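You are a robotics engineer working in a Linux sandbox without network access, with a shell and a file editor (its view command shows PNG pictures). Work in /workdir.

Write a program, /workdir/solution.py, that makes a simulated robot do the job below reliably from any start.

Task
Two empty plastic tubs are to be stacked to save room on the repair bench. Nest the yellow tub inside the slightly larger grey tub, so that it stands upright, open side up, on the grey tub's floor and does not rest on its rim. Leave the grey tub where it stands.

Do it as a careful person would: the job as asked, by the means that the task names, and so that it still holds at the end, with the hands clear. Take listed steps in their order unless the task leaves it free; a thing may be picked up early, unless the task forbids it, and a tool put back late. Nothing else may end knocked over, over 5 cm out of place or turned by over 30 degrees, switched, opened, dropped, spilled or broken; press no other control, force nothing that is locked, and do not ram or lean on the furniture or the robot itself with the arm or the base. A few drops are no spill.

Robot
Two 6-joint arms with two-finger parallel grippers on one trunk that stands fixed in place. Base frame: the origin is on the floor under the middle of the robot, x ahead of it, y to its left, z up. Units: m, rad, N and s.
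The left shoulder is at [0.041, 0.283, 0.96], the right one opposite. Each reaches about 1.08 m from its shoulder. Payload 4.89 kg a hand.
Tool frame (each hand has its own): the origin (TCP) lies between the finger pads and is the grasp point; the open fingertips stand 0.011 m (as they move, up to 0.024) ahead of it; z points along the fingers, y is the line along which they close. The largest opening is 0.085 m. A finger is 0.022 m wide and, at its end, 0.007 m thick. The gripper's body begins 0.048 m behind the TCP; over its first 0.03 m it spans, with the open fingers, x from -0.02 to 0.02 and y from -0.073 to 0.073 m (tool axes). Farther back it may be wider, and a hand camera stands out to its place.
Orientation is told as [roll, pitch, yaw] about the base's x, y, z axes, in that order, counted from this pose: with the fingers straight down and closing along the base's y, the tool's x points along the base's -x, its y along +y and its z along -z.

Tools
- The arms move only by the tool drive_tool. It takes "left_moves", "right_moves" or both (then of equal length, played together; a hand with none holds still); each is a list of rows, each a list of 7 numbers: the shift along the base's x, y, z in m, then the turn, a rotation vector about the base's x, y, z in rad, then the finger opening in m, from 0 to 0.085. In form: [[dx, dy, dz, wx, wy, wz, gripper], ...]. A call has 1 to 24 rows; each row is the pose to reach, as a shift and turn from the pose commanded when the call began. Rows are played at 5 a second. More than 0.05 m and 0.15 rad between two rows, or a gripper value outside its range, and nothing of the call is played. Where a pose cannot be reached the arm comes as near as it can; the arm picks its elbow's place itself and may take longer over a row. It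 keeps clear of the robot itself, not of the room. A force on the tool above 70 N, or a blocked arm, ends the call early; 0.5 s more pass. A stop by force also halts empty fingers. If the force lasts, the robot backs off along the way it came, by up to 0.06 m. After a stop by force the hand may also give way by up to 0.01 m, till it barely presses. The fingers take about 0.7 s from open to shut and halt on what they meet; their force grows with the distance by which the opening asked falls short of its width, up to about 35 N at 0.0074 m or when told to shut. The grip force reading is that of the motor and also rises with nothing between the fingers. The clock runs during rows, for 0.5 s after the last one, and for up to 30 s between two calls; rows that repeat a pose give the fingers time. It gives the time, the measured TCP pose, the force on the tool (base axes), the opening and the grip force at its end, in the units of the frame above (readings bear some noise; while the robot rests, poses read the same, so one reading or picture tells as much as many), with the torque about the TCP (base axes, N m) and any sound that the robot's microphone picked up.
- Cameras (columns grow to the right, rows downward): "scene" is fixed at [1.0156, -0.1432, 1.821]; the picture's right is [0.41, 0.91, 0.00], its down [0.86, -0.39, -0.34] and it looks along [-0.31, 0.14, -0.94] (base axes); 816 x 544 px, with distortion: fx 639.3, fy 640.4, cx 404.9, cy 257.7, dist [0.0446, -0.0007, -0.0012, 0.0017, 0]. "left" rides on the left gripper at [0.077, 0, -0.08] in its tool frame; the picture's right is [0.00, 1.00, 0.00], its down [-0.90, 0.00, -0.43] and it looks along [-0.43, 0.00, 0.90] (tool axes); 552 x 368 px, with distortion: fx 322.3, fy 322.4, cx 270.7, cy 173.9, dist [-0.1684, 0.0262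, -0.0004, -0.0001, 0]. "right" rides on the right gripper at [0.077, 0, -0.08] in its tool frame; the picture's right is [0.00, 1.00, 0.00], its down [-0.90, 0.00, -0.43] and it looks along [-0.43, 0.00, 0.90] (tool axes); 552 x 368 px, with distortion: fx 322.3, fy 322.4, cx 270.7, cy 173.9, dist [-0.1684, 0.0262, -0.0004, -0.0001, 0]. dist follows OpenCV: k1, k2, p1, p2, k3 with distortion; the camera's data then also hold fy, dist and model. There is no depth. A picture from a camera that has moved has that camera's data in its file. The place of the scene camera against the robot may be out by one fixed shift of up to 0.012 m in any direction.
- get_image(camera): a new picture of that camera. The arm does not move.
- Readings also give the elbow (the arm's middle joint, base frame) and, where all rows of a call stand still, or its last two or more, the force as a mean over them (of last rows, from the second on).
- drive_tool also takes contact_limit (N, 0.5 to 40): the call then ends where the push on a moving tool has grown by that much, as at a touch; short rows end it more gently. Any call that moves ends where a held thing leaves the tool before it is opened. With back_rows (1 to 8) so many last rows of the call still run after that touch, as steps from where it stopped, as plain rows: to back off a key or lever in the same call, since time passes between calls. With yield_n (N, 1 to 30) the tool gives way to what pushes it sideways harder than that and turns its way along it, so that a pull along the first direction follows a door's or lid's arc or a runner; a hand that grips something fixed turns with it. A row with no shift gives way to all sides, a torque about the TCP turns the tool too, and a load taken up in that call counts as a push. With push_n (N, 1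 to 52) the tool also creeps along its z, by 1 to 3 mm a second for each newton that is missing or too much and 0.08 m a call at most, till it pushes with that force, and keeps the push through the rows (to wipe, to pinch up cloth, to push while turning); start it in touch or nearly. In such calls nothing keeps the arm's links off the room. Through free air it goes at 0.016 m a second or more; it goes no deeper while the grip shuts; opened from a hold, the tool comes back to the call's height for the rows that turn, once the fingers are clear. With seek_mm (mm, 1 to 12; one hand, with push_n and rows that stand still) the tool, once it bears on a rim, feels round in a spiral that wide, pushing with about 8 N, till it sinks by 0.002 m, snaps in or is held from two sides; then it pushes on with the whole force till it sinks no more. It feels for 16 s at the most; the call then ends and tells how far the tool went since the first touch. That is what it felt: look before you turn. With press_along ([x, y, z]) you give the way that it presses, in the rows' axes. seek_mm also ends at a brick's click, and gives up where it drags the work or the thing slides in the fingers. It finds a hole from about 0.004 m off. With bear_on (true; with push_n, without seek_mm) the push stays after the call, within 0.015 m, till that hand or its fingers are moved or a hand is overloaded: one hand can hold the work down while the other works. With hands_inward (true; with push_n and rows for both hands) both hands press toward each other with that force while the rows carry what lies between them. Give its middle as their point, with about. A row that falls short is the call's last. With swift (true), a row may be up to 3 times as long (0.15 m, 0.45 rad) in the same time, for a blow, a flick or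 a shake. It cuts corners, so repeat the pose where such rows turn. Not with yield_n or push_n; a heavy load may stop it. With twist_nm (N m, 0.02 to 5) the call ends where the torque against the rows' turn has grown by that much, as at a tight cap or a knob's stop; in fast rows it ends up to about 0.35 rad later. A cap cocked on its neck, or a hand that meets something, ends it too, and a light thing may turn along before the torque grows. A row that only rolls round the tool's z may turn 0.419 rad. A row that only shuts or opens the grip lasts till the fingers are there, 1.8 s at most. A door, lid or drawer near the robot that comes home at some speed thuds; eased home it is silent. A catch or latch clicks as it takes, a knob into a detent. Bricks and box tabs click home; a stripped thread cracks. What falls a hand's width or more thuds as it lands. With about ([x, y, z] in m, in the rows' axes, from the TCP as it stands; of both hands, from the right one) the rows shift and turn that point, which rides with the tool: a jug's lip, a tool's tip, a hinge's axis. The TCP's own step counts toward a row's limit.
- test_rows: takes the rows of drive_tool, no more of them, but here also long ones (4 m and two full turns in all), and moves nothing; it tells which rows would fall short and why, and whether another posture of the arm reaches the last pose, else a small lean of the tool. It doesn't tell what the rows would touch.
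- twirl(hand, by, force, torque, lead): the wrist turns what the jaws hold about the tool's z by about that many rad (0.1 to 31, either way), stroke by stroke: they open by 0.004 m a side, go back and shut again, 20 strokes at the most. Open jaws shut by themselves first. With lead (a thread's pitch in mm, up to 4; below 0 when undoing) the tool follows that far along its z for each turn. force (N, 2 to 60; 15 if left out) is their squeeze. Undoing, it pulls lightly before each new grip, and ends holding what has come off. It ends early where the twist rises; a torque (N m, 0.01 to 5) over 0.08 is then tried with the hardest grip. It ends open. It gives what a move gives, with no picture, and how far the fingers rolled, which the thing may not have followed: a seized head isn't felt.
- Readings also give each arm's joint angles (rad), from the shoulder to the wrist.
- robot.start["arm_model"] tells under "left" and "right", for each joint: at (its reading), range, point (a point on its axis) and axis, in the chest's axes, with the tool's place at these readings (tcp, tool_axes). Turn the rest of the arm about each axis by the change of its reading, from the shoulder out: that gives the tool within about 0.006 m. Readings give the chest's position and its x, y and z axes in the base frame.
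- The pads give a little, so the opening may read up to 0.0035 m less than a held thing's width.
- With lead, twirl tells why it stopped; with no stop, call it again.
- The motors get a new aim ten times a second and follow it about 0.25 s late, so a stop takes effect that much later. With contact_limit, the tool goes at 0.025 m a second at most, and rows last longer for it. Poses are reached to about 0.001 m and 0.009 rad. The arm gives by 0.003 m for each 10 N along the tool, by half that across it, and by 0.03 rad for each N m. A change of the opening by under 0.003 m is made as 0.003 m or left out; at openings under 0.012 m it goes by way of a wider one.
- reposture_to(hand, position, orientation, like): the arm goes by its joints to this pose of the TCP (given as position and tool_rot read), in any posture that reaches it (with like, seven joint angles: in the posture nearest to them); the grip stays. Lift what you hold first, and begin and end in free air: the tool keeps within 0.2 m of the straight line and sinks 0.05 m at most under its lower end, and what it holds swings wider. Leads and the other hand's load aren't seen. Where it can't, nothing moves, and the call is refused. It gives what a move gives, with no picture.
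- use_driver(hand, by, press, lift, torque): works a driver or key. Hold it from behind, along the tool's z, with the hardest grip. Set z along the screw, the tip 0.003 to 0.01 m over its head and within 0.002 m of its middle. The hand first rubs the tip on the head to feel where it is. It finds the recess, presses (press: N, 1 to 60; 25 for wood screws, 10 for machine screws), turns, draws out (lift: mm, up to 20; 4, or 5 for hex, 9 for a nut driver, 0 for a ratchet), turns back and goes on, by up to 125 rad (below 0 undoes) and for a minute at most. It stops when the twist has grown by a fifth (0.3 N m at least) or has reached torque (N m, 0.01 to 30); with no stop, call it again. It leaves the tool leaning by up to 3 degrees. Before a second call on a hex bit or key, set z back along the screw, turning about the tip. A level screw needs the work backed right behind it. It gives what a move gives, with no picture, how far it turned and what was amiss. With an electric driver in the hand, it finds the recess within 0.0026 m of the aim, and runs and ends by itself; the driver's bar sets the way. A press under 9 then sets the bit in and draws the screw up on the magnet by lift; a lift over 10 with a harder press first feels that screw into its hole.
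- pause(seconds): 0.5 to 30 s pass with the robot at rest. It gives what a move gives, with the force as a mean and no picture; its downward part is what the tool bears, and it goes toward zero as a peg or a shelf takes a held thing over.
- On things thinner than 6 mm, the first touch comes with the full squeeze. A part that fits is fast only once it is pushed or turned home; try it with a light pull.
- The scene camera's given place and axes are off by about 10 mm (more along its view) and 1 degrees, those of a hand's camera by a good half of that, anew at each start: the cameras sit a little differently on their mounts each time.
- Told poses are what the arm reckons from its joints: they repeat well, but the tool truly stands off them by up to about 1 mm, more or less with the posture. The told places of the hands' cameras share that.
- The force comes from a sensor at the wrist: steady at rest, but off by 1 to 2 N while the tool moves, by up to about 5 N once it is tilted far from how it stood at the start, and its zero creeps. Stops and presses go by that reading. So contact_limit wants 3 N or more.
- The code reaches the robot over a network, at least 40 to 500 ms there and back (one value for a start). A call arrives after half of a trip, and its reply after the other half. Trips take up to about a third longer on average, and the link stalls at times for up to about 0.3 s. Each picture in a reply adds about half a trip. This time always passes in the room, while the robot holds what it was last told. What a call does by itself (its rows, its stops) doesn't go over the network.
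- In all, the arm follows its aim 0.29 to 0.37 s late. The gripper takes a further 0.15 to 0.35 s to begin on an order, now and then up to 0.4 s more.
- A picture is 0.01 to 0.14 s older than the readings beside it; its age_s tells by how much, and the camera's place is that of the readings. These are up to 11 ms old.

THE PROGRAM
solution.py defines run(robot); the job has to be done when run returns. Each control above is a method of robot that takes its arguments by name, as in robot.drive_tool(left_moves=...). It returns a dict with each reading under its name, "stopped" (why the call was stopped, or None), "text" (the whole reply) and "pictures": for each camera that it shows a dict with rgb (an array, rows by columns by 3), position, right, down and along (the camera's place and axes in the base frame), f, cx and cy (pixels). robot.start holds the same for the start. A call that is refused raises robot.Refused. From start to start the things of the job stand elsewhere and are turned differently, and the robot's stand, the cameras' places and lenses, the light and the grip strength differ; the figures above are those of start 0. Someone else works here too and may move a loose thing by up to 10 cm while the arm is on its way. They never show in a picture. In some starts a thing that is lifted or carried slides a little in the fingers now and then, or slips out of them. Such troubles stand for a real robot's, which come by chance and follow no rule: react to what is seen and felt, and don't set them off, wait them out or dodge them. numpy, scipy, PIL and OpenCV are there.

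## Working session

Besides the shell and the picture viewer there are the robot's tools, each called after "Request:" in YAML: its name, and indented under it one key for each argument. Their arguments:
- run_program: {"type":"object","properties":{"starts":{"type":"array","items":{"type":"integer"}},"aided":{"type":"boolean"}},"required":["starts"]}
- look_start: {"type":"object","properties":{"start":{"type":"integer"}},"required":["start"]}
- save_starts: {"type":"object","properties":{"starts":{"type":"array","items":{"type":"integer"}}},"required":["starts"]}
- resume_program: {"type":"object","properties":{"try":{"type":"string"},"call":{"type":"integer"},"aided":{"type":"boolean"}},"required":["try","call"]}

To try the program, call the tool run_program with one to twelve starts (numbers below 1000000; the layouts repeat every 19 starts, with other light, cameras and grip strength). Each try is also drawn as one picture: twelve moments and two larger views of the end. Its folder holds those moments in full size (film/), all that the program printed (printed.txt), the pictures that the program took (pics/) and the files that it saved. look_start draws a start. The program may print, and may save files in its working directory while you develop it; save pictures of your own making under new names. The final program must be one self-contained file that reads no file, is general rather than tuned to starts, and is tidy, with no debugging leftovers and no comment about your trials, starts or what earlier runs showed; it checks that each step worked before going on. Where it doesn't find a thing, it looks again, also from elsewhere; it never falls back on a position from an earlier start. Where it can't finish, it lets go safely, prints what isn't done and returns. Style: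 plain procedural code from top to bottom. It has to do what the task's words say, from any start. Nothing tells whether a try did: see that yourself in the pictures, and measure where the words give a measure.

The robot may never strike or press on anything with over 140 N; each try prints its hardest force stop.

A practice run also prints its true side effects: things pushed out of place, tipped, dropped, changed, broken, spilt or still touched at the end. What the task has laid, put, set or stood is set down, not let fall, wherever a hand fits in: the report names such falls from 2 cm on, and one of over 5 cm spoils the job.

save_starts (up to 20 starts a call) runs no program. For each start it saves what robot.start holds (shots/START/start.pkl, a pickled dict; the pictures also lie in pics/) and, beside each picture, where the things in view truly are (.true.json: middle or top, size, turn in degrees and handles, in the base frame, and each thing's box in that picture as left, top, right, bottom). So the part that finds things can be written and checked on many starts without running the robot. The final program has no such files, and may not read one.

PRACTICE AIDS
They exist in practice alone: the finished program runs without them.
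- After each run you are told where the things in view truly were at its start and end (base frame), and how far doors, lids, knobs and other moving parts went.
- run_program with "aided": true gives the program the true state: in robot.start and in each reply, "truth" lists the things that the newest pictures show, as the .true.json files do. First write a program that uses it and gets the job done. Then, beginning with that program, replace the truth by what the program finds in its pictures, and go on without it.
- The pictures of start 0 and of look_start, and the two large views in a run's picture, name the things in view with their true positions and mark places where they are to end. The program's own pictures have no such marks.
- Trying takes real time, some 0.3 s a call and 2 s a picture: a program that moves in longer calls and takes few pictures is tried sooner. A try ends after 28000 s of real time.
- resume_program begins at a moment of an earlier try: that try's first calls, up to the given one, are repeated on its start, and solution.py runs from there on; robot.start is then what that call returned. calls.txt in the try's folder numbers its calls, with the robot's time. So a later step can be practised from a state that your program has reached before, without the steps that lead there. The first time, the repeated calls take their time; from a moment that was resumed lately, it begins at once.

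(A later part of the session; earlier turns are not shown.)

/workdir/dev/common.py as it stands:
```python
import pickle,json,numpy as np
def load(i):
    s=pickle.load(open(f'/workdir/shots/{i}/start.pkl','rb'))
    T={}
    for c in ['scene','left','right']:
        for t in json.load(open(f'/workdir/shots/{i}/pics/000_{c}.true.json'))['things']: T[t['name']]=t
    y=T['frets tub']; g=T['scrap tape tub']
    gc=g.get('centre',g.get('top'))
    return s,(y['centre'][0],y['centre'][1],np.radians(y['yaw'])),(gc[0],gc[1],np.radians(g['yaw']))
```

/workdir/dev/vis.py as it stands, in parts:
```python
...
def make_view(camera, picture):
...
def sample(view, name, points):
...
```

View /tmp/f0.png

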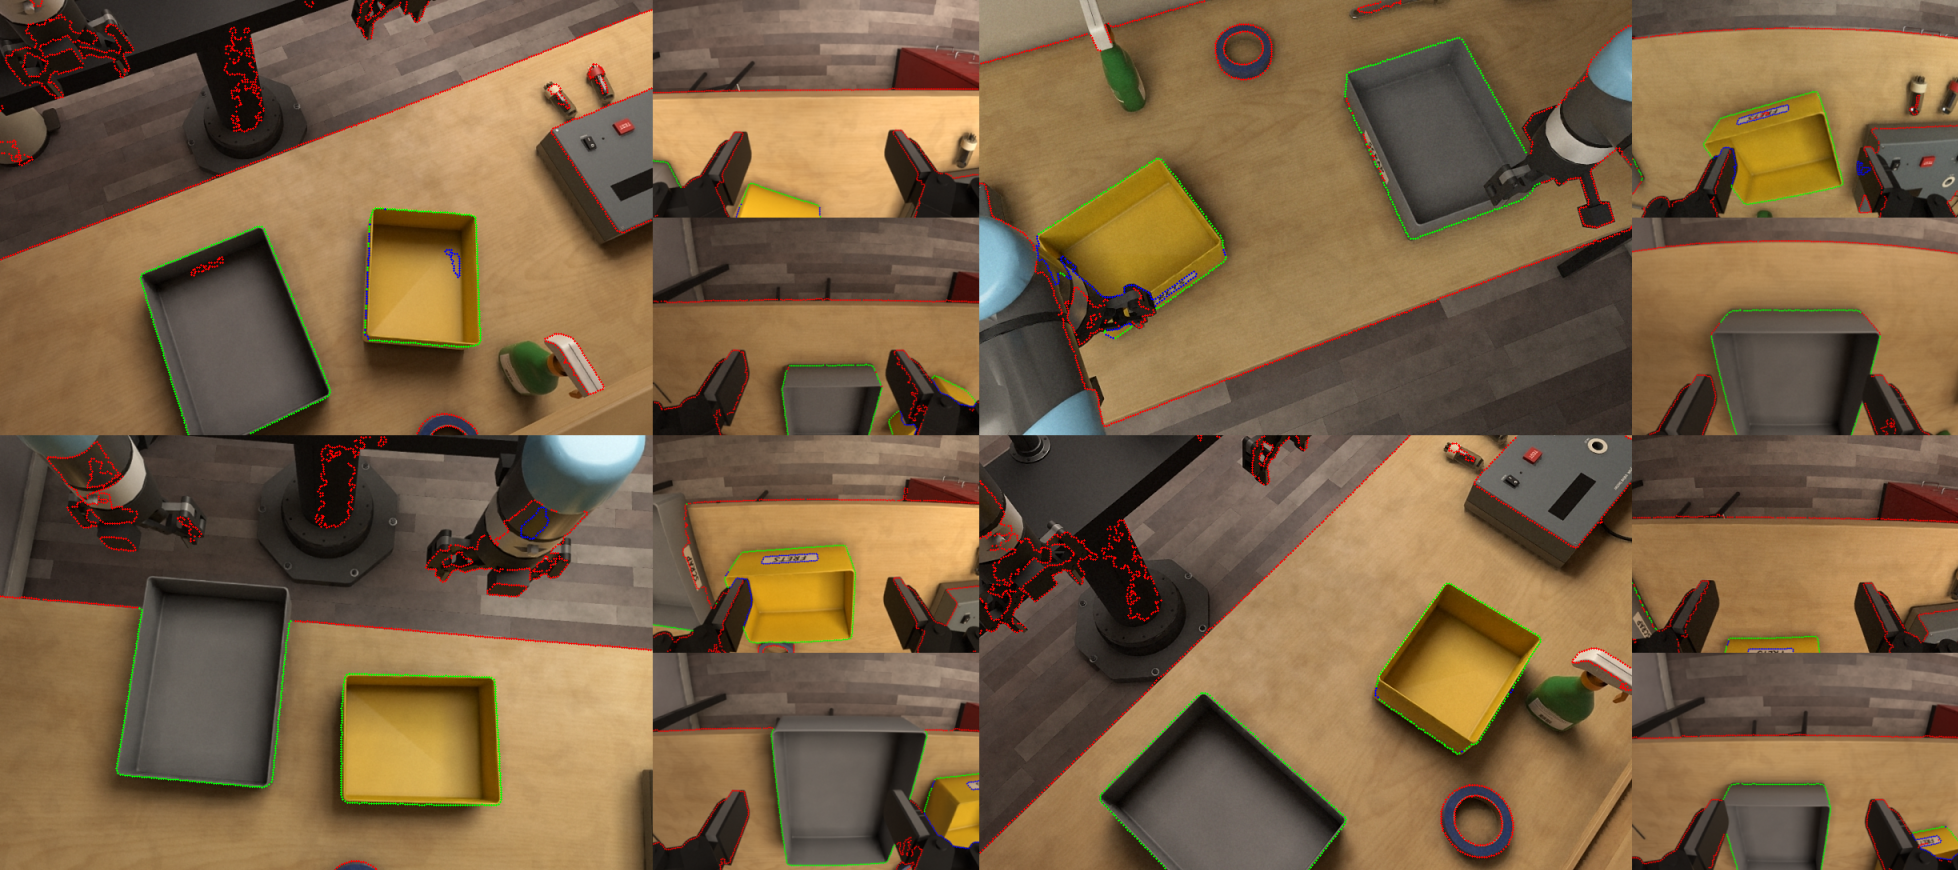

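View /tmp/f1.png

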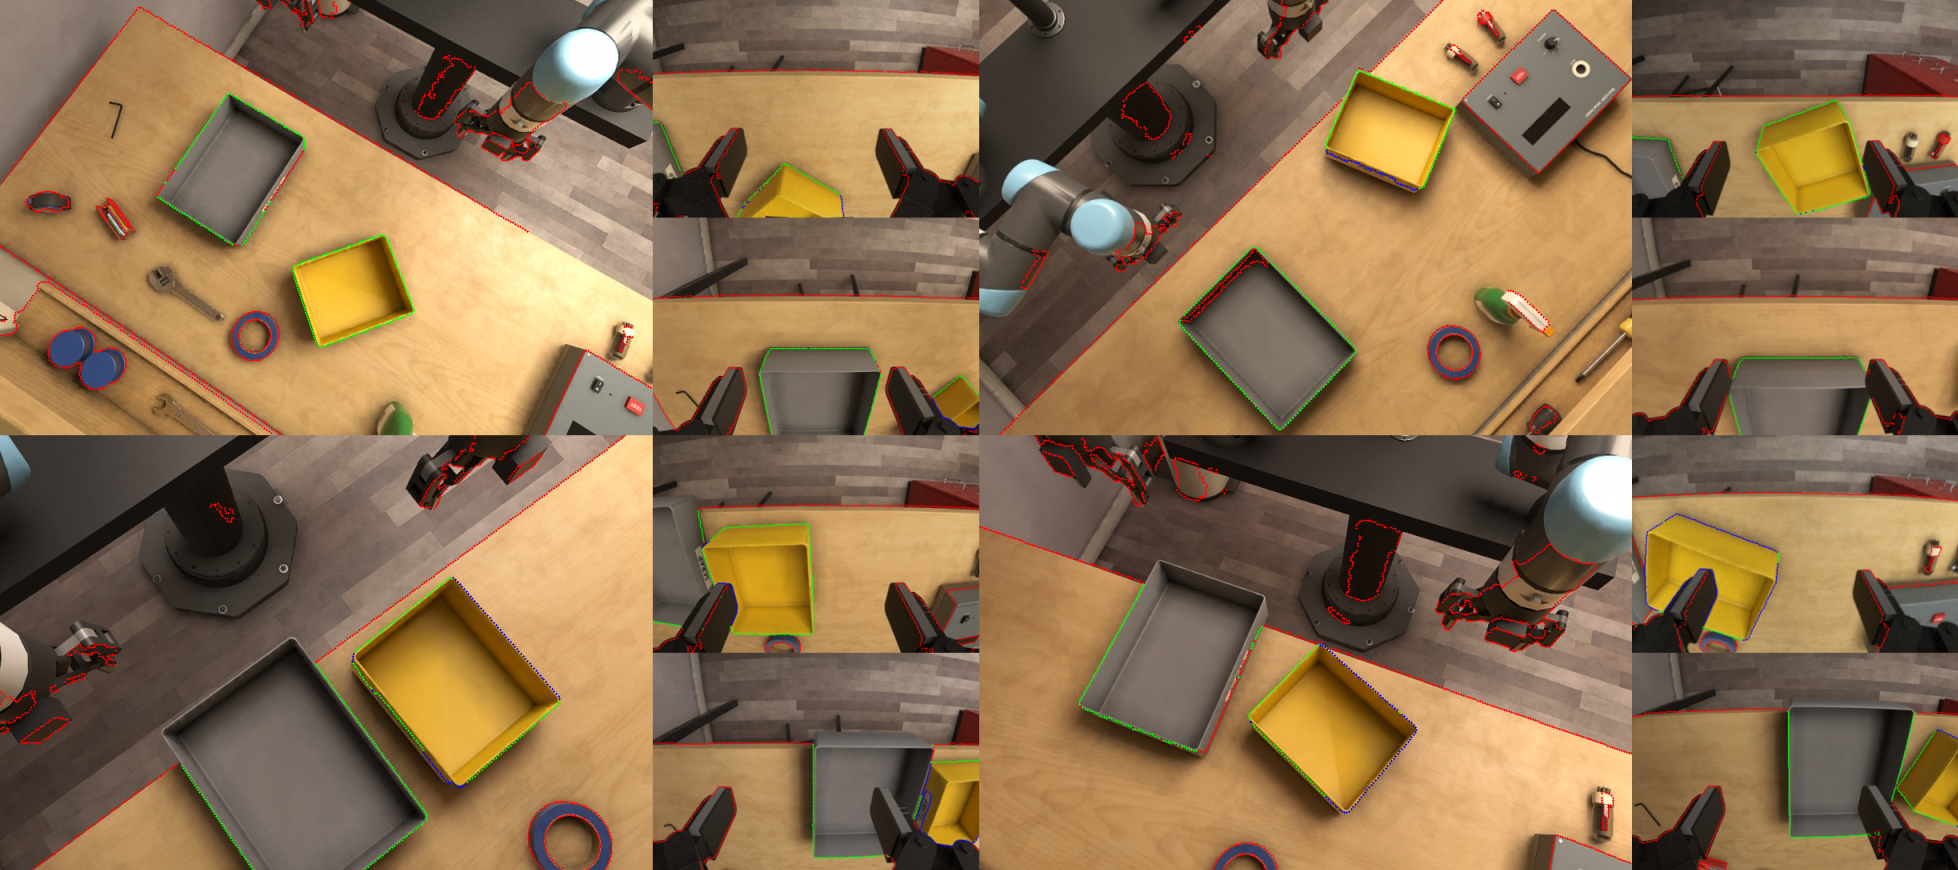

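```bash
cd /workdir/dev && cat > t2.py <<'E'
from common import *
from vis import *
for i in range(19):
    s,y,g=load(i)
    views=[make_view(c,s['pictures'][c]) for c in ['scene','left','right']]
    ty=0.59 if i in (0,11,12,13,17) else 0.64
    out=[]
    for name,c in (('tub',g[:2]),('tester',(0.87,ty))):
        o=[]
        for v in views:
            L=np.log(cv2.GaussianBlur(v['light'],(0,0),1.0))
            v['busy']=np.hypot(cv2.Sobel(L,-1,1,0),cv2.Sobel(L,-1,0,1))/8
            pts=np.array([[c[0]+a,c[1]+b,0.96] for a in np.arange(-.08,.081,.005) for b in np.arange(-.07,.071,.005)])
            b=sample(v,'busy',pts); r=sample(v,'redness',pts); ok=~np.isnan(b)
            if ok.mean()>0.3:
                w=np.median(v['redness'][v['wood']>0])
                o.append('%s %.1f busy %.2f red %.3f'%(v['camera'][0],ok.mean(),(b[ok]>0.06).mean(),np.median(r[ok])-0.0*w)+' w %.3f'%w)
        out.append(name+' '+' | '.join(o))
    print(i,out[0],'\n       ',out[1])
E
python3 t2.py
```

```text
0 tub s 1.0 busy 0.03 red 0.031 w 0.094 | r 0.7 busy 0.08 red 0.036 w 0.108 
        tester s 0.5 busy 0.13 red 0.009 w 0.094
1 tub s 1.0 busy 0.00 red 0.032 w 0.095 | r 1.0 busy 0.11 red 0.033 w 0.100 
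        tester l 0.7 busy 0.27 red 0.041 w 0.094
2 tub s 1.0 busy 0.00 red 0.013 w 0.083 | r 1.0 busy 0.06 red 0.034 w 0.103 
        tester l 1.0 busy 0.19 red -0.007 w 0.077
3 tub s 1.0 busy 0.00 red 0.030 w 0.096 | r 0.8 busy 0.08 red 0.030 w 0.098 
        tester s 0.6 busy 0.14 red 0.007 w 0.096
4 tub s 1.0 busy 0.00 red 0.020 w 0.087 | r 0.8 busy 0.10 red 0.028 w 0.095 
        tester s 1.0 busy 0.18 red -0.001 w 0.087 | l 0.7 busy 0.31 red 0.024 w 0.089
5 tub s 1.0 busy 0.00 red 0.038 w 0.103 | l 0.6 busy 0.19 red 0.037 w 0.101 | r 0.3 busy 0.14 red 0.038 w 0.109 
        tester 
6 tub s 1.0 busy 0.00 red 0.019 w 0.088 | r 1.0 busy 0.09 red 0.026 w 0.102 
        tester l 0.7 busy 0.35 red 0.044 w 0.106
7 tub s 1.0 busy 0.00 red 0.038 w 0.105 | l 0.7 busy 0.25 red 0.019 w 0.077 | r 0.4 busy 0.04 red 0.033 w 0.098 
        tester s 1.0 busy 0.17 red 0.018 w 0.105 | l 0.7 busy 0.24 red 0.019 w 0.077
8 tub s 1.0 busy 0.00 red 0.038 w 0.103 | l 0.5 busy 0.13 red 0.034 w 0.091 | r 0.8 busy 0.08 red 0.029 w 0.098 
        tester l 0.7 busy 0.25 red 0.028 w 0.091
9 tub s 1.0 busy 0.00 red 0.031 w 0.101 | l 0.6 busy 0.23 red 0.046 w 0.096 | r 0.5 busy 0.03 red 0.042 w 0.112 
        tester 
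10 tub s 1.0 busy 0.00 red 0.031 w 0.095 | l 0.5 busy 0.00 red 0.028 w 0.093 | r 1.0 busy 0.15 red 0.022 w 0.090 
        tester l 0.5 busy 0.28 red 0.010 w 0.093
11 tub s 1.0 busy 0.00 red 0.005 w 0.073 | r 1.0 busy 0.10 red 0.029 w 0.099 
        tester s 0.3 busy 0.13 red -0.016 w 0.073 | l 0.7 busy 0.30 red 0.039 w 0.097
12 tub s 1.0 busy 0.00 red 0.037 w 0.102 | r 1.0 busy 0.11 red 0.061 w 0.131 
        tester l 0.7 busy 0.26 red 0.036 w 0.103
13 tub s 1.0 busy 0.01 red 0.028 w 0.091 | r 0.9 busy 0.00 red 0.028 w 0.100 
        tester s 0.9 busy 0.14 red 0.006 w 0.091
14 tub s 1.0 busy 0.00 red 0.042 w 0.110 | l 0.5 busy 0.15 red 0.025 w 0.089 | r 0.8 busy 0.17 red 0.025 w 0.093 
        tester l 0.9 busy 0.18 red 0.005 w 0.089
15 tub s 1.0 busy 0.01 red 0.030 w 0.099 | l 1.0 busy 0.12 red 0.037 w 0.097 | r 0.7 busy 0.11 red 0.034 w 0.109 
        tester 
16 tub s 1.0 busy 0.00 red 0.028 w 0.098 | r 1.0 busy 0.08 red 0.028 w 0.099 
        tester 
17 tub s 1.0 busy 0.01 red 0.041 w 0.108 | r 1.0 busy 0.12 red 0.019 w 0.091 
        tester l 0.9 busy 0.36 red 0.010 w 0.068
18 tub s 1.0 busy 0.00 red 0.035 w 0.102 | l 0.4 busy 0.12 red 0.042 w 0.114 | r 1.0 busy 0.02 red 0.029 w 0.104 
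        tester s 0.5 busy 0.14 red 0.017 w 0.102 | l 0.8 busy 0.28 red 0.065 w 0.114
```

```bash
cd /workdir/dev && cat > main.py <<'E'
"""Nest the yellow tub inside the grey tub.

One hand pinches a wall of the yellow tub and carries it, while the other hand's camera and
the scene camera watch. Where no single arm reaches both tubs, the yellow tub is first set
down on a bare spot of the bench that the other arm reaches.

A pose is [x, y, z, roll, pitch, yaw] in the base frame, and a frame is its 4 x 4 matrix. A
tub's origin is its middle, with x along its length. A hand's frame is as the readings count
it: z points from the fingers to the wrist. A grip is the hand's frame in the tub's frame.
"""
import itertools

import cv2
import numpy as np
from scipy.optimize import least_squares
from scipy.spatial import ConvexHull
from scipy.spatial.transform import Rotation

# The bench and the tubs (m).
BENCH = 0.88
SIZE = {"yellow": np.array([0.22, 0.18, 0.09]), "grey": np.array([0.30, 0.22, 0.08])}
WALL = 0.003
CARRY_HEIGHT = BENCH + SIZE["grey"][2] + 0.025 + SIZE["yellow"][2] / 2

# The arms: foot of the left one, and link lengths (m).
SIDE = {"left": 1, "right": -1}
ARM_FOOT = np.array([0.06, 0.42, 0.96])
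ARM_LENGTH, ARM_OFFSET, WRIST_LINK, HAND_LENGTH = 0.817, 0.134, 0.1, 0.242
WRIST_TURN = 2.85
CAMERA_LEAN = 0.445

# The grip on a wall (m).
GRIP_DEPTH = 0.013
WIDE, AJAR, SHUT = 0.085, 0.028, 0.0
HOVER = 0.06

# How far a camera or a tub may be from its assumed pose (m and rad); 0 holds it fixed.
MOUNT_SLACK = {"scene": [0.008] * 3 + [0.012] * 3,
               "left": [0.004] * 3 + [0.007] * 3,
               "right": [0.004] * 3 + [0.007] * 3}
STANDING = [0.1, 0.1, 0.001, 0, 0, 1]
HELD = [0.01, 0.01, 0.01, 0.05, 0.05, 0.03]
LOOSE = [0.1, 0.1, 0.1, 0.5, 0.5, 1]

# Maps of the bench as seen from above.
CELL = 0.005
GRID = np.stack(np.meshgrid(np.arange(0.4, 1.3, CELL), np.arange(-0.8, 0.9, CELL), indexing="ij"), -1)


# ---------------------------------------------------------------- geometry

def matrix(pose):
    frame = np.eye(4)
    frame[:3, :3] = Rotation.from_euler("xyz", pose[3:]).as_matrix()
    frame[:3, 3] = pose[:3]
    return frame


def pose_of(frame):
    return np.r_[frame[:3, 3], Rotation.from_matrix(frame[:3, :3]).as_euler("xyz")]


def placed(frame, points):
    return points @ frame[:3, :3].T + frame[:3, 3]


def shifted(frame, shift):
    frame = frame.copy()
    frame[:3, 3] += shift
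    return frame


def apart(first, second):
    """Distance and angle between two frames."""
    cosine = (np.trace(first[:3, :3].T @ second[:3, :3]) - 1) / 2
    return np.linalg.norm(first[:3, 3] - second[:3, 3]), np.arccos(np.clip(cosine, -1, 1))


def tilt(frame):
    return np.arccos(np.clip(frame[2, 2], -1, 1))


def lattice(*axes):
    return np.array(list(itertools.product(*axes)), float)


def standing(tub, x, y, yaw):
    return matrix([x, y, BENCH + SIZE[tub][2] / 2, 0, 0, yaw])


def corners(tub):
    """The tub's corner points, two for each rounded corner."""
    signs = lattice([-1, 1], [-1, 1], [-1, 1])
    return np.vstack([signs * (SIZE[tub] / 2 - cut) for cut in ([0.005, 0, 0], [0, 0.005, 0])])


def beyond(tub, frame, points):
    """How far points lie outside the tub's walls; negative inside."""
    local = (points - frame[:3, 3]) @ frame[:3, :2]
    return (np.abs(local) - SIZE[tub][:2] / 2).max(axis=-1)


def is_nested(yellow, grey):
    return (tilt(yellow) < 0.1 and abs(yellow[2, 3] - BENCH - WALL - SIZE["yellow"][2] / 2) < 0.012
            and beyond("grey", grey, placed(yellow, corners("yellow"))).max() < 0.006)


# ---------------------------------------------------------------- seeing

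def rays(view, pixels):
    """Pixels as undistorted directions (right, down) for each unit along the camera's axis."""
    if not len(pixels):
        return np.zeros((0, 2))
    return cv2.undistortPointsIter(np.float64(pixels).reshape(-1, 1, 2), view["lens"], view["dist"],
                                   None, None, (cv2.TERM_CRITERIA_COUNT, 30, 0)).reshape(-1, 2)


def make_view(camera, picture):
    """Sort a picture's pixels into yellow, grey and wood, and trace the borders between them."""
    red, green, blue = cv2.split(cv2.GaussianBlur(np.float32(picture["rgb"]), (0, 0), 0.8))
    light = red + green + blue + 15
    warmth, redness = (green - blue) / light, (red - green) / light
    yellow = (warmth - 0.7 * redness > 0.105) & (redness > 0.03)
    grey = warmth < 0.078
    wood = ~yellow & ~grey & (redness > 0.03) & (light > 100)
    slopes = np.gradient(np.log(cv2.GaussianBlur(light, (0, 0), 1.0)))
    view = {"camera": camera, "eye": np.array(picture["position"]),
            "axes": np.array([picture["right"], picture["down"], picture["along"]]),
            "lens": np.array([[picture["f"], 0, picture["cx"]],
                              [0, picture.get("fy", picture["f"]), picture["cy"]], [0, 0, 1]]),
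            "dist": np.array(picture.get("dist", np.zeros(5)), float),
            "marks": np.hypot(*slopes) > 0.12, "border": {}, "area": {}}
    speck = np.ones((3, 3), np.uint8)
    for name, mask in (("yellow", yellow), ("grey", grey), ("wood", wood)):
        view[name] = cv2.morphologyEx(np.uint8(mask), cv2.MORPH_OPEN, speck)
        view["area"][name] = rays(view, 6 * np.argwhere(view[name][::6, ::6])[:, ::-1])
    for tub, beside in (("yellow", 1 - view["yellow"]), ("grey", view["wood"])):
        lines = cv2.findContours(view[tub], cv2.RETR_LIST, cv2.CHAIN_APPROX_NONE)[0]
        pixels = np.vstack([line[::3, 0] for line in lines if len(line) > 60] + [np.zeros((0, 2), int)])
        view["border"][tub] = rays(view, pixels[cv2.dilate(beside, speck)[pixels[:, 1], pixels[:, 0]] > 0])
    return view


def sample(view, name, points):
    """A mask's values where the points show in the picture; NaN for those out of view."""
    local = (points.reshape(-1, 3) - view["eye"]) @ view["axes"].T
    pixels = cv2.projectPoints(local, np.zeros(3), np.zeros(3), view["lens"], view["dist"])[0][:, 0, ::-1]
    seen = (local[:, 2] > 0.02) & np.all((pixels >= 0) & (pixels < np.array(view[name].shape) - 1), axis=1)
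    values = np.full(len(local), np.nan)
    values[seen] = view[name][tuple(np.rint(pixels[seen]).astype(int).T)]
    return values.reshape(points.shape[:-1])


def grid_at(height):
    return np.dstack([GRID, np.full(GRID.shape[:2], height)])


def top_map(views, name, height):
    """The cells at this height that show this colour in any of the views."""
    return np.float32(np.any([sample(view, name, grid_at(height)) > 0 for view in views], axis=0))


def guesses(views, tub, count):
    """Rough frames at which a standing tub matches the colours best."""
    rim = BENCH + SIZE[tub][2]
    wood = top_map(views, "wood", rim)
    body = top_map(views, tub, rim) * (1 - wood)
    inner, outer = (body - wood, wood) if tub == "grey" else (body, -body)
    steps = np.arange(-48, 49) * CELL
    offsets = lattice(steps, steps, [0]).reshape(len(steps), len(steps), 3)
    yaws = np.arange(24) * np.pi / 24
    scores = []
    for yaw in yaws:
        distance = beyond(tub, standing(tub, 0, 0, yaw), offsets)
        inside, ring = np.float32(distance < 0), np.float32((distance > 0.01) & (distance < 0.04))
        scores.append(cv2.filter2D(inner, -1, inside / inside.sum(), borderType=cv2.BORDER_CONSTANT)
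                      + cv2.filter2D(outer, -1, ring / ring.sum(), borderType=cv2.BORDER_CONSTANT))
    best, turn = np.max(scores, axis=0), np.argmax(scores, axis=0)
    found = []
    for _ in range(count):
        cell = np.unravel_index(best.argmax(), best.shape)
        found.append(standing(tub, *GRID[cell], yaws[turn[cell]]))
        best[np.linalg.norm(GRID - GRID[cell], axis=-1) < 0.15] = -np.inf
    return found


def outside(view, error, points, directions):
    """How far (m) the directions pass outside the outline of the points; negative inside."""
    axes = view["axes"] @ Rotation.from_rotvec(error[3:]).as_matrix()
    local = (points - view["eye"] - error[:3]) @ axes.T
    sides = ConvexHull(local[:, :2] / np.maximum(local[:, 2:], 0.02), qhull_options="QJ").equations
    return (directions @ sides[:, :2].T + sides[:, 2]).max(axis=1) * np.linalg.norm(local.mean(axis=0))


def misses(view, error, tub, frame, directions, with_rim):
    """Distances from the tub's outline. A wall at a grazing angle mirrors the bench, so that
    the colour border may run along the rim instead."""
    shape = corners(tub)
    whole = outside(view, error, placed(frame, shape), directions)
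    if not with_rim:
        return whole
    rim = outside(view, error, placed(frame, shape[shape[:, 2] > 0]), directions)
    return np.where(np.abs(rim) < np.abs(whole), rim, whole)


def fit(views, frames, slack, widths=(0.015, 0.005, 0.002)):
    """Fit the tubs' outlines to the colour borders, along with each camera's mounting error."""
    tubs = list(frames)
    start = np.concatenate([pose_of(frames[tub]) for tub in tubs] + [np.zeros(6 * len(views))])
    scale = np.concatenate([slack[tub] for tub in tubs] + [MOUNT_SLACK[view["camera"]] for view in views])
    pairs = list(itertools.product(range(len(views)), tubs))

    def unpack(steps):
        values = (start + steps * scale).reshape(-1, 6)
        return {tub: matrix(pose) for tub, pose in zip(tubs, values)}, values[len(tubs):]

    def distances(steps, borders, width):
        fitted, errors = unpack(steps)
        return [misses(views[i], errors[i], tub, fitted[tub], border, width < 0.01) / width
                for (i, tub), border in zip(pairs, borders)]

    def residuals(steps, borders, width):
        miss = np.concatenate(distances(steps, borders, width))
        return np.r_[0.7 * miss / np.hypot(1, miss), steps]

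    steps = np.zeros(len(start))
    borders = [views[i]["border"][tub] for i, tub in pairs]
    for width in widths:
        near = [border[np.abs(miss) < 4] for border, miss in zip(borders, distances(steps, borders, width))]
        steps = least_squares(residuals, steps, args=(near, width), max_nfev=12, ftol=1e-3).x
    return unpack(steps)


def judge(views, errors, tub, frame):
    """Length of the outline that the pictures bear out, and the share of pixels against it."""
    length, wrong, right = 0.0, 0, 1
    points = placed(frame, corners(tub))
    for view, error in zip(views, errors):
        hits = np.abs(misses(view, error, tub, frame, view["border"][tub], True)) < 0.003
        length += hits.sum() * 3 * np.linalg.norm(frame[:3, 3] - view["eye"]) / view["lens"][0, 0]
        wrong += np.sum(outside(view, error, points, view["area"]["wood"]) < -0.006)
        right += np.sum(outside(view, error, points, view["area"]["yellow"]) < 0)
        if tub == "yellow":
            distance = outside(view, error, points, view["area"]["yellow"])
            wrong += np.sum((distance > 0.006) & (distance < 0.15))
        else:
            right += np.sum(outside(view, error, points, view["area"]["grey"]) < 0)
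    return length, wrong / (wrong + right)


def plainness(views, frame):
    """1 for an empty tub's plain floor; less for a box with controls or print on its top."""
    patch = placed(frame, lattice(np.linspace(-0.1, 0.1, 41), np.linspace(-0.07, 0.07, 29), [SIZE["grey"][2] / 2]))
    marks = [sample(view, "marks", patch) for view in views]
    shares = [np.nanmean(values) for values in marks if np.isnan(values).mean() < 0.4]
    return 1 / (1 + min(shares + [0.1]) / 0.03)


def best_fit(views, tub, frames, slack, plain=False):
    """Fit each guess and give the best one that the pictures bear out, or None."""
    best, best_score = None, 0
    for frame in frames:
        fitted, errors = fit(views, {tub: frame}, {tub: slack})
        length, against = judge(views, errors, tub, fitted[tub])
        score = length * (1 - 4 * against) * (plainness(views, fitted[tub]) if plain else 1)
        if length > 0.5 and against < 0.08 and score > best_score:
            best, best_score = fitted[tub], score
    return best


def find_grey(views, last):
    if last is None:
        return best_fit(views, "grey", guesses(views, "grey", 3), STANDING, plain=True)
    near = [frame for frame in guesses(views, "grey", 3) if apart(frame, last)[0] < 0.2]
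    return best_fit(views, "grey", [last] + near, STANDING)


def find_yellow(views, last):
    guess = guesses(views, "yellow", 1)[0]
    upright = [guess, guess @ matrix([0, 0, 0, 0, 0, np.pi / 2])]
    found = best_fit(views, "yellow", ([] if last is None else [last]) + upright, LOOSE)
    if found is None or tilt(found) > 0.1:
        leaning = [guess @ matrix([0, 0, 0.04, roll, pitch, yaw])
                   for roll, pitch in ((0, 0), (0.4, 0), (-0.4, 0), (0, 0.4), (0, -0.4))
                   for yaw in np.arange(4) * np.pi / 4]
        found = best_fit(views, "yellow", ([] if found is None else [found]) + leaning, LOOSE)
    return found


def locate(views, yellow, grey, held=False):
    """The frames of both tubs, given their last known ones; None for a tub that is not found."""
    grey = find_grey(views, grey)
    yellow = best_fit(views, "yellow", [yellow], HELD) if held else find_yellow(views, yellow)
    if yellow is None or grey is None:
        return yellow, grey
    slack = HELD if held else LOOSE
    on_bench = standing("yellow", *yellow[:2, 3], pose_of(yellow)[5])
    distance, angle = apart(yellow, on_bench)
    if not held and distance < 0.015 and angle < 0.08 and beyond("grey", grey, yellow[:3, 3]) > 0:
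        yellow, slack = on_bench, STANDING
    grey = standing("grey", *grey[:2, 3], pose_of(grey)[5])
    fitted, _ = fit(views, {"yellow": yellow, "grey": grey}, {"yellow": slack, "grey": STANDING})
    return fitted["yellow"], fitted["grey"]


def clutter_map(views, yellow, grey):
    """The cells that are neither bare bench nor taken by one of the two tubs."""
    points = grid_at(BENCH)
    free = (top_map(views, "wood", BENCH) > 0) | (beyond("yellow", yellow, points) < 0.03)
    return ~(free | (beyond("grey", grey, points) < 0.03))


def look(robot, state):
    views = []
    for camera in MOUNT_SLACK:
        state["reply"] = robot.get_image(camera=camera)
        views.append(make_view(camera, state["reply"]["pictures"][camera]))
    return views


# ---------------------------------------------------------------- planning

def other(hand):
    return "left" if hand == "right" else "right"


def arm_foot(hand):
    return ARM_FOOT * [1, SIDE[hand], 1]


def hand_pose(hand, frame):
    """The frame as a pose whose yaw is counted on from the arm's bearing, as the wrist turns."""
    pose = pose_of(frame)
    out = frame[:3, 3] - arm_foot(hand)
    bearing = np.arctan2(out[1], out[0]) + 0.2 * SIDE[hand]
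    pose[5] = bearing + (pose[5] - bearing + np.pi) % (2 * np.pi) - np.pi
    return pose


def spare_reach(hand, frame):
    """How much farther (m) the arm could stretch at this frame; negative if it is out of reach."""
    up = frame[:3, 2]
    wrist = frame[:3, 3] + HAND_LENGTH * up - arm_foot(hand)
    radius = np.hypot(wrist[0], wrist[1])
    if radius < 0.3 or up[2] < 0.65:
        return -1.0
    bearing = np.arctan2(wrist[1], wrist[0]) + SIDE[hand] * np.arcsin(ARM_OFFSET / radius)
    ahead = np.array([np.cos(bearing), np.sin(bearing), 0])
    link = ahead * up[2] - [0, 0, ahead @ up]
    link /= np.linalg.norm(link)
    if frame[:3, 0] @ link < np.cos(WRIST_TURN):
        return -1.0
    forearm_end = wrist - WRIST_LINK * link
    return ARM_LENGTH - np.hypot(forearm_end @ ahead, forearm_end[2])


def watch_frame(hand, point, keep_off=None):
    """A frame on the hand's own side from which its camera looks down at the point."""
    back = np.array([0.5, 0.75 * SIDE[hand]]) - point[:2]
    back /= np.linalg.norm(back)
    for distance in np.arange(0.25, 0.7, 0.04):
        pitch = CAMERA_LEAN - np.arctan2(distance + 0.1, 1.32 - point[2])
        frame = matrix([*(point[:2] + distance * back), 1.28, 0, pitch, np.arctan2(-back[1], -back[0])])
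        roomy = keep_off is None or np.linalg.norm(frame[:2, 3] - keep_off[:2, 3]) > 0.28
        if roomy and spare_reach(hand, frame) > 0.02:
            break
    return frame


def wall_grips():
    """Grips on each wall, with their costs. Leaning along the wall lengthens the reach."""
    grips = []
    for wall, way, lean, along in itertools.product(range(4), (1, -1), (0, 0.25, -0.25, 0.44, 0.6), (0, 0.045, -0.045)):
        place = [(SIZE["yellow"][wall % 2] - WALL) / 2, along, SIZE["yellow"][2] / 2 - GRIP_DEPTH]
        grip = matrix([0, 0, 0, 0, 0, wall * np.pi / 2]) @ matrix([*place, 0, lean, way * np.pi / 2])
        grips.append((2 * lean ** 2 + (lean < 0) * 0.2 + (lean > 0.5) * 4 + (along != 0) * 6, grip))
    return grips


FINGERS = lattice([-0.012, 0, 0.012], [-0.024, -0.019, -0.014, 0.014, 0.019, 0.024], np.linspace(-0.026, 0.04, 7))
FOOTPRINT = lattice(np.linspace(-0.5, 0.5, 9), np.linspace(-0.5, 0.5, 7), [0]) * (SIZE["yellow"] + 0.03)


def lifted(tub):
    """The yellow tub's frame, raised straight up till it clears the grey tub's rim."""
    lowest = placed(tub, corners("yellow"))[:, 2].min()
    return shifted(tub, [0, 0, max(CARRY_HEIGHT - SIZE["yellow"][2] / 2 - lowest, 0)])


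def can_hold(hand, grip, tub, grey, spare):
    """Whether the hand reaches this grip, set down and lifted, with its fingers off the grey tub."""
    if spare_reach(hand, tub @ grip) < spare or spare_reach(hand, lifted(tub) @ grip) < spare:
        return False
    fingers = placed(tub @ grip, FINGERS)
    low = fingers[fingers[:, 2] < BENCH + SIZE["grey"][2] + 0.004]
    return not np.any(np.abs(beyond("grey", grey, low) + WALL / 2) < 0.006)


def cluttered(clutter, points):
    cells = np.clip(np.rint((points[:, :2] - GRID[0, 0]) / CELL).astype(int), 0, np.array(clutter.shape) - 1)
    return clutter[cells[:, 0], cells[:, 1]].mean()


def nest_frames(grey):
    nest = standing("yellow", *grey[:2, 3], pose_of(grey)[5])
    return [nest @ matrix([0, 0, WALL, 0, 0, yaw]) for yaw in (0, np.pi)]


def staging_frames(grey, clutter):
    """Bare spots on the bench from which one arm can nest the tub with ease."""
    easy = [(hand, grip) for hand in SIDE for cost, grip in wall_grips() if cost < 0.2
            and any(can_hold(hand, grip, nest, grey, 0.04) for nest in nest_frames(grey))]
    found = []
    for x, y, yaw in lattice(np.arange(0.66, 0.92, 0.03), np.arange(-0.3, 0.31, 0.03), np.arange(4) * np.pi / 4):
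        spot = standing("yellow", x, y, yaw)
        footprint = placed(spot, FOOTPRINT)
        if (beyond("grey", grey, footprint).min() > 0.025 and cluttered(clutter, footprint) < 0.02
                and any(can_hold(hand, grip, spot, grey, 0.04) for hand, grip in easy)):
            found += [spot, standing("yellow", x, y, yaw + np.pi)]
    return found


def best_goal(hand, grip, yellow, goals, grey, clutter, spare):
    """The cost and the frame of the goal with the shortest, least turning and clearest carry."""
    start = hand_pose(hand, yellow @ grip)
    options = []
    for goal in goals:
        if can_hold(hand, grip, goal, grey, spare):
            end = hand_pose(hand, goal @ grip)
            options.append((0.3 * abs(end[5] - start[5]) + apart(yellow, goal)[0], end, goal))
    best = (np.inf, None)
    for cost, end, goal in sorted(options, key=lambda option: option[0])[:6]:
        swept = [placed(matrix(pose) @ np.linalg.inv(grip), FOOTPRINT) for pose in np.linspace(start, end, 10)]
        cost += 10 * cluttered(clutter, np.vstack(swept))
        if cost < best[0]:
            best = (cost, goal)
    return best


def choose_grip(yellow, grey, clutter, failed):
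    """The best hand and grip that take the tub to the nest, else to a staging spot; or None."""
    best_cost, best = np.inf, None
    for extra, spare, staged in ((0, 0.025, False), (3, 0.025, True), (8, 0.005, True)):
        if best_cost < extra:
            break
        goals = staging_frames(grey, clutter) if staged else nest_frames(grey)
        for hand, (cost, grip) in itertools.product(SIDE, sorted(wall_grips(), key=lambda item: item[0])):
            frame = yellow @ grip
            cost += extra + 2 * cluttered(clutter, placed(frame, FINGERS * [2, 2, 0]))
            cost += 5 * sum(apart(frame, tried)[0] < 0.03 for tried in failed)
            if cost < best_cost and can_hold(hand, grip, yellow, grey, spare):
                cost += best_goal(hand, grip, yellow, goals, grey, clutter, 0.025)[0]
                if cost < best_cost:
                    best_cost, best = cost, (hand, grip)
    return best


# ---------------------------------------------------------------- moving

def measured(state, hand):
    return matrix(np.r_[state["reply"][hand + "_position"], state["reply"][hand + "_tool_rot"]])


def holds(state, hand):
    return state["opening"][hand] == SHUT and 0.001 < state["reply"][hand + "_opening"] < 0.012


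def move(robot, state, targets, speed=0.2, **options):
    """Move the hands straight to their target frames. True if they all arrived unstopped."""
    paths = {hand: (hand_pose(hand, state["aim"][hand]), hand_pose(hand, frame)) for hand, frame in targets.items()}
    count = 1 + int(max(max(np.linalg.norm((end - start)[:3]) / (speed / 5), np.abs(end - start)[3:].sum() / 0.12)
                        for start, end in paths.values()))
    for first in range(0, count, 24):
        moves = {}
        for hand, (start, end) in paths.items():
            frames = [matrix(pose) for pose in np.linspace(start, end, count + 1)[first + 1:first + 25]]
            aim = state["aim"][hand]
            moves[hand + "_moves"] = [np.r_[frame[:3, 3] - aim[:3, 3],
                                            Rotation.from_matrix(frame[:3, :3] @ aim[:3, :3].T).as_rotvec(),
                                            state["opening"][hand]].tolist() for frame in frames]
            state["aim"][hand] = frames[-1]
        state["reply"] = robot.drive_tool(**moves, **options)
        gaps = [apart(state["aim"][hand], measured(state, hand)) for hand in targets]
        if state["reply"]["stopped"] or any(distance > 0.006 or angle > 0.06 for distance, angle in gaps):
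            state["aim"].update({hand: measured(state, hand) for hand in targets})
            return False
    return True


def set_fingers(robot, state, hand, opening):
    state["opening"][hand] = opening
    move(robot, state, {hand: state["aim"][hand]})


def withdraw(robot, state, hand):
    """Let go of the wall and draw the fingers up out of the tub."""
    set_fingers(robot, state, hand, AJAR)
    frame = state["aim"][hand]
    move(robot, state, {hand: shifted(frame, [0, 0, max(BENCH + 0.16 - frame[2, 3], 0.05)])}, speed=0.1)


def lower(robot, state, hand, depth):
    """Lower the held tub till it meets something, by this depth at most. True at a touch."""
    arrived = move(robot, state, {hand: shifted(state["aim"][hand], [0, 0, -depth])}, speed=0.05, contact_limit=4)
    return not arrived and bool(state["reply"]["stopped"]) and holds(state, hand)


# ---------------------------------------------------------------- the job

def survey(robot, state):
    """Look at both tubs with the hands clear, from further places if need be. True if both are found."""
    state["opening"] = {hand: WIDE for hand in SIDE}
    for x, y in ((0.8, 0.2), (0.9, 0.05), (0.8, 0.45), (1.05, 0.25)):
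        known = [state[tub] for tub in ("yellow", "grey")]
        points = [np.array([x, side * y, BENCH]) if frame is None else frame[:3, 3] for frame, side in zip(known, (1, -1))]
        points.sort(key=lambda point: -point[1])
        move(robot, state, {hand: watch_frame(hand, point) for hand, point in zip(SIDE, points)})
        views = look(robot, state)
        state["yellow"], state["grey"] = locate(views, *known)
        if state["yellow"] is not None and state["grey"] is not None:
            state["clutter"] = clutter_map(views, state["yellow"], state["grey"])
            return True
    return False


def pick_up(robot, state, hand, grip):
    """Pinch the yellow tub's wall and lift it. Gives what went wrong, or None."""
    planned = state["yellow"]
    hover = planned @ shifted(grip, [0, 0, HOVER])
    state["opening"][hand] = AJAR
    high = shifted(hover, [0, 0, max(BENCH + 0.16 - hover[2, 3], 0)])
    if not move(robot, state, {hand: high, other(hand): watch_frame(other(hand), planned[:3, 3], hover)}):
        state["failed"].append(planned @ grip)
        return "the hand did not get over the wall"
    yellow, grey = locate(look(robot, state), planned, state["grey"])
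    if yellow is None or grey is None:
        return "a tub was lost from sight"
    state["yellow"], state["grey"] = yellow, grey
    distance, angle = apart(yellow, planned)
    if distance > 0.02 or angle > 0.15 or not can_hold(hand, grip, yellow, grey, 0.002):
        return "a tub is no longer where it was"
    if not (move(robot, state, {hand: yellow @ shifted(grip, [0, 0, 0.05])})
            and move(robot, state, {hand: yellow @ grip}, speed=0.05, contact_limit=5)):
        state["failed"].append(yellow @ grip)
        return "the fingers met something on the way down"
    set_fingers(robot, state, hand, SHUT)
    if not holds(state, hand):
        state["failed"].append(yellow @ grip)
        return "the fingers missed the wall"
    move(robot, state, {hand: lifted(yellow) @ grip}, speed=0.1)
    return None if holds(state, hand) else "the tub slipped out as it was lifted"


def carry(robot, state, hand, grip):
    """Bring the held tub over its goal, line it up by sight and set it down. Gives what went wrong, or None."""
    for _ in range(10):
        if not holds(state, hand):
            return "the tub slipped out of the fingers"
        yellow, grey = locate(look(robot, state), measured(state, hand) @ np.linalg.inv(grip), state["grey"], held=True)
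        seen = yellow is not None and grey is not None
        if seen:
            grip = np.linalg.inv(yellow) @ measured(state, hand)
            state["grey"] = grey
        grey, clutter = state["grey"], state["clutter"]
        yellow = state["yellow"] = measured(state, hand) @ np.linalg.inv(grip)
        goal = best_goal(hand, grip, yellow, nest_frames(grey), grey, clutter, 0.008)[1]
        if goal is None:
            goal = best_goal(hand, grip, yellow, staging_frames(grey, clutter), grey, clutter, 0.015)[1]
        if goal is None:
            break
        over = lifted(goal)
        distance, angle = apart(yellow, over)
        targets = {hand: over @ grip}
        if distance > 0.03 or not seen:
            targets[other(hand)] = watch_frame(other(hand), goal[:3, 3] + [0, 0, 0.06], targets[hand])
        if not move(robot, state, targets, speed=0.12) or not seen or distance > 0.008 or angle > 0.05:
            continue
        expected = (goal @ grip)[2, 3]
        if lower(robot, state, hand, over[2, 3] - goal[2, 3] + 0.02) and state["aim"][hand][2, 3] < expected + 0.025:
            state["yellow"] = goal
            return None
        if holds(state, hand):
            move(robot, state, {hand: over @ grip}, speed=0.1)
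    if holds(state, hand):
        lower(robot, state, hand, state["aim"][hand][2, 3] - BENCH - 0.05)
    return "the tub could not be lined up with a place to set it down"


def nest_tub(robot, state):
    """Work till the tub is seen to be nested. Gives what is left undone, or None."""
    views = [make_view(camera, picture) for camera, picture in robot.start["pictures"].items()]
    state["yellow"], state["grey"] = locate(views, None, None)
    for tries_left in range(10, -1, -1):
        if not survey(robot, state):
            return "the %s tub was not found" % ("yellow" if state["yellow"] is None else "grey")
        if is_nested(state["yellow"], state["grey"]):
            return None
        if not tries_left:
            break
        choice = choose_grip(state["yellow"], state["grey"], state["clutter"], state["failed"])
        if choice is None:
            return "no wall of the yellow tub can be reached"
        trouble = pick_up(robot, state, *choice) or carry(robot, state, *choice)
        if trouble:
            print("Looking again: %s." % trouble)
        withdraw(robot, state, choice[0])
    return "the yellow tub is not inside the grey tub after several tries"


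def run(robot):
    state = {"reply": robot.start, "failed": [], "opening": {hand: WIDE for hand in SIDE}}
    state["aim"] = {hand: measured(state, hand) for hand in SIDE}
    undone = nest_tub(robot, state)
    print("Not done: %s." % undone if undone else "Done: the yellow tub stands on the grey tub's floor.")
E
cat > wrap.py <<'E'


# ======== practice wrapper ========
import pickle, time
_run, _locate, _choose, _move, _judge = run, locate, choose_grip, move, judge
_L = {"T": {}, "pics": {}, "log": [], "t": 0, "j": []}
class _R:
    def __init__(s, r): s.r = r; s.start = r.start; s.Refused = r.Refused; s.note(r.start)
    def note(s, o):
        for t in o.get("truth", []): _L["T"][t["name"]] = t
        _L["pics"].update(o.get("pictures", {})); _L["t"] = o.get("t", _L["t"])
    def __getattr__(s, n):
        def f(**k):
            o = getattr(s.r, n)(**k); s.note(o); return o
        return f
def _err(F, t):
    if F is None: return "None"
    p = pose_of(F); s = "%s tilt %.1f yaw %.1f" % (np.round(p[:3], 3), np.degrees(tilt(F)), np.degrees(p[5]))
    if t:
        c = t.get("centre") or [*t["top"][:2], 0.92]
        s += " ERR %s yaw %.1f truetilt %s" % (np.round((p[:3] - c) * 1000).astype(int), (np.degrees(p[5]) - t["yaw"] + 90) % 180 - 90, t.get("tilt"))
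    return s
def judge(views, errors, tub, frame):
    o = _judge(views, errors, tub, frame); _L["j"].append("%s%.1f/%.2f" % (tub[0], *o)); return o
def locate(views, y, g, held=False):
    t0 = time.process_time(); _L["j"] = []
    o = _locate(views, y, g, held)
    print("[%.0f] LOC%d%s Y %s | G %s | %.1fs %s" % (_L["t"], len(_L["log"]), " held" if held else "", _err(o[0], _L["T"].get("frets tub")), _err(o[1], _L["T"].get("scrap tape tub")), time.process_time() - t0, " ".join(_L["j"][:9])))
    _L["log"].append(dict(pics=dict(_L["pics"]), T=dict(_L["T"]), y=y, g=g, held=held, out=o))
    return o
def choose_grip(y, g, c, f):
    t0 = time.process_time(); o = _choose(y, g, c, f)
    print("   PLAN", o and (o[0], np.round(pose_of(o[1]), 3)), "%.1fs" % (time.process_time() - t0)); return o
def move(robot, state, targets, speed=0.2, **k):
    ok = _move(robot, state, targets, speed, **k); r = state["reply"]
    if not ok:
        print("   MOVE!", {h: (np.round(pose_of(t), 3).tolist(), r[h + "_position"], r[h + "_opening"], r[h + "_force"]) for h, t in targets.items()}, (r["stopped"] or "")[:110], [(k, v) for k, v in r.items() if "reach" in k or "sound" in k or "short" in k])
    return ok
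def run(robot):
    try: _run(_R(robot))
    finally: pickle.dump(_L["log"], open("log.pkl", "wb"))
E
cat main.py wrap.py > ../solution.py
cat > t3.py <<'E'
from common import *
from main import *
import time
for i in range(19):
    s,y,g=load(i); t=time.time()
    views=[make_view(c,s['pictures'][c]) for c in ['scene','left','right']]
    Y,G=locate(views,None,None)
    def err(F,t):
        if F is None: return None
        p=pose_of(F); return np.round([(p[0]-t[0])*1000,(p[1]-t[1])*1000,np.degrees((p[5]-t[2]+np.pi/2)%np.pi-np.pi/2)],1)
    t1=time.time()-t; t=time.time()
    C=clutter_map(views,Y,G); ch=choose_grip(Y,G,C,[])
    direct=best_goal(*ch,Y,nest_frames(G),G,C,0.008)
    print(i,'Y',err(Y,y),'G',err(G,g),'%.1fs'%t1,ch[0],np.round(pose_of(ch[1]),2),'%.2f'%direct[0],'%.1fs'%(time.time()-t))
E
OMP_NUM_THREADS=1 python3 t3.py
```

```text
0 Y [3.7 7.9 0.6] G [ 2.4  0.7 -0. ] 1.6s left [0.11 0.   0.03 0.   0.   1.57] inf 0.2s
1 Y [ 5.7 -1.7  0.2] G [ 8.  -5.  -0.1] 1.9s left [ 0.11  0.    0.03  0.    0.25 -1.57] 0.51 0.1s
2 Y [16.3  2.2  0.1] G [ 8.4 -4.   0. ] 8.0s left [0.   0.09 0.03 0.   0.   3.14] inf 0.4s
3 Y [-1.9  1.   0.2] G [ 0.1 -1.9 -0.2] 7.2s left [0.11 0.   0.03 0.   0.   1.57] inf 0.3s
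4 Y [ 8.1 -0.4 -0.1] G [ 4.5 -3.6 -0.5] 1.9s left [0.   0.09 0.03 0.   0.   3.14] inf 0.2s
5 Y [-3.6  3.9  0.8] G [0.3 2.  0.8] 1.8s right [ 0.11  0.    0.03 -0.    0.44  1.57] 0.56 0.1s
6 Y [ 4.4  2.5 -0.2] G [ 1.5  2.  -0.2] 1.8s left [ 0.11  0.    0.03  0.    0.   -1.57] 0.78 0.1s
7 Y [4.7 7.3 0.2] G [ 4.7  3.7 -0. ] 1.8s left [-0.11  0.    0.03  0.    0.25  1.57] 0.62 0.1s
8 Y [ 3.4  7.7 -0.6] G [ 2.7 -0.4 -0.5] 1.7s right [-0.11  0.    0.03  0.    0.   -1.57] 0.55 0.1s
9 Y [-2.3  5.   0.1] G [0.7 2.6 0.3] 2.1s right [-0.11  0.    0.03  0.    0.   -1.57] 0.32 0.1s
10 Y [-3.5 -1.   0.3] G [-4.4 -9.4  0.1] 1.9s left [-0.11  0.    0.03  0.    0.    1.57] 0.30 0.1s
11 Y [2.7 2.1 0.3] G [ 4.7 -0.4  0.2] 1.9s right [-0.11  0.    0.03  0.    0.44 -1.57] 0.64 0.1s
12 Y [ 8.1 -1.2 -0. ] G [ 8.3 -3.9 -0. ] 2.2s right [ 0.11  0.    0.03 -0.    0.44  1.57] 0.49 0.1s
13 Y [ 4.   0.8 -0.3] G [ 2.7 -3.9 -0.2] 1.6s left [ 0.    0.09  0.03 -0.    0.25 -0.  ] inf 0.2s
14 Y [ 4.4 -7.3  0.6] G [ 4.9 -6.8  0.2] 1.7s right [-0.11  0.    0.03  0.    0.    1.57] 0.27 0.1s
15 Y [8.3 1.7 0.6] G [ 2.3 -3.5 -0.2] 1.7s right [-0.11  0.    0.03  0.    0.44  1.57] 0.68 0.1s
16 Y [ 2.7  1.6 -0.4] G [ 2.3 -9.  -0.3] 1.6s right [-0.11  0.    0.03  0.    0.   -1.57] 0.54 0.1s
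17 Y [-0.7 -1.3 -0.1] G [-4.3 -5.5  0.2] 1.9s right [0.11 0.   0.03 0.   0.   1.57] 0.69 0.1s
18 Y [1.5 3.7 1.4] G [-1.1 -6.6  0.1] 2.0s left [-0.11  0.    0.03  0.    0.   -1.57] 0.64 0.1s
```

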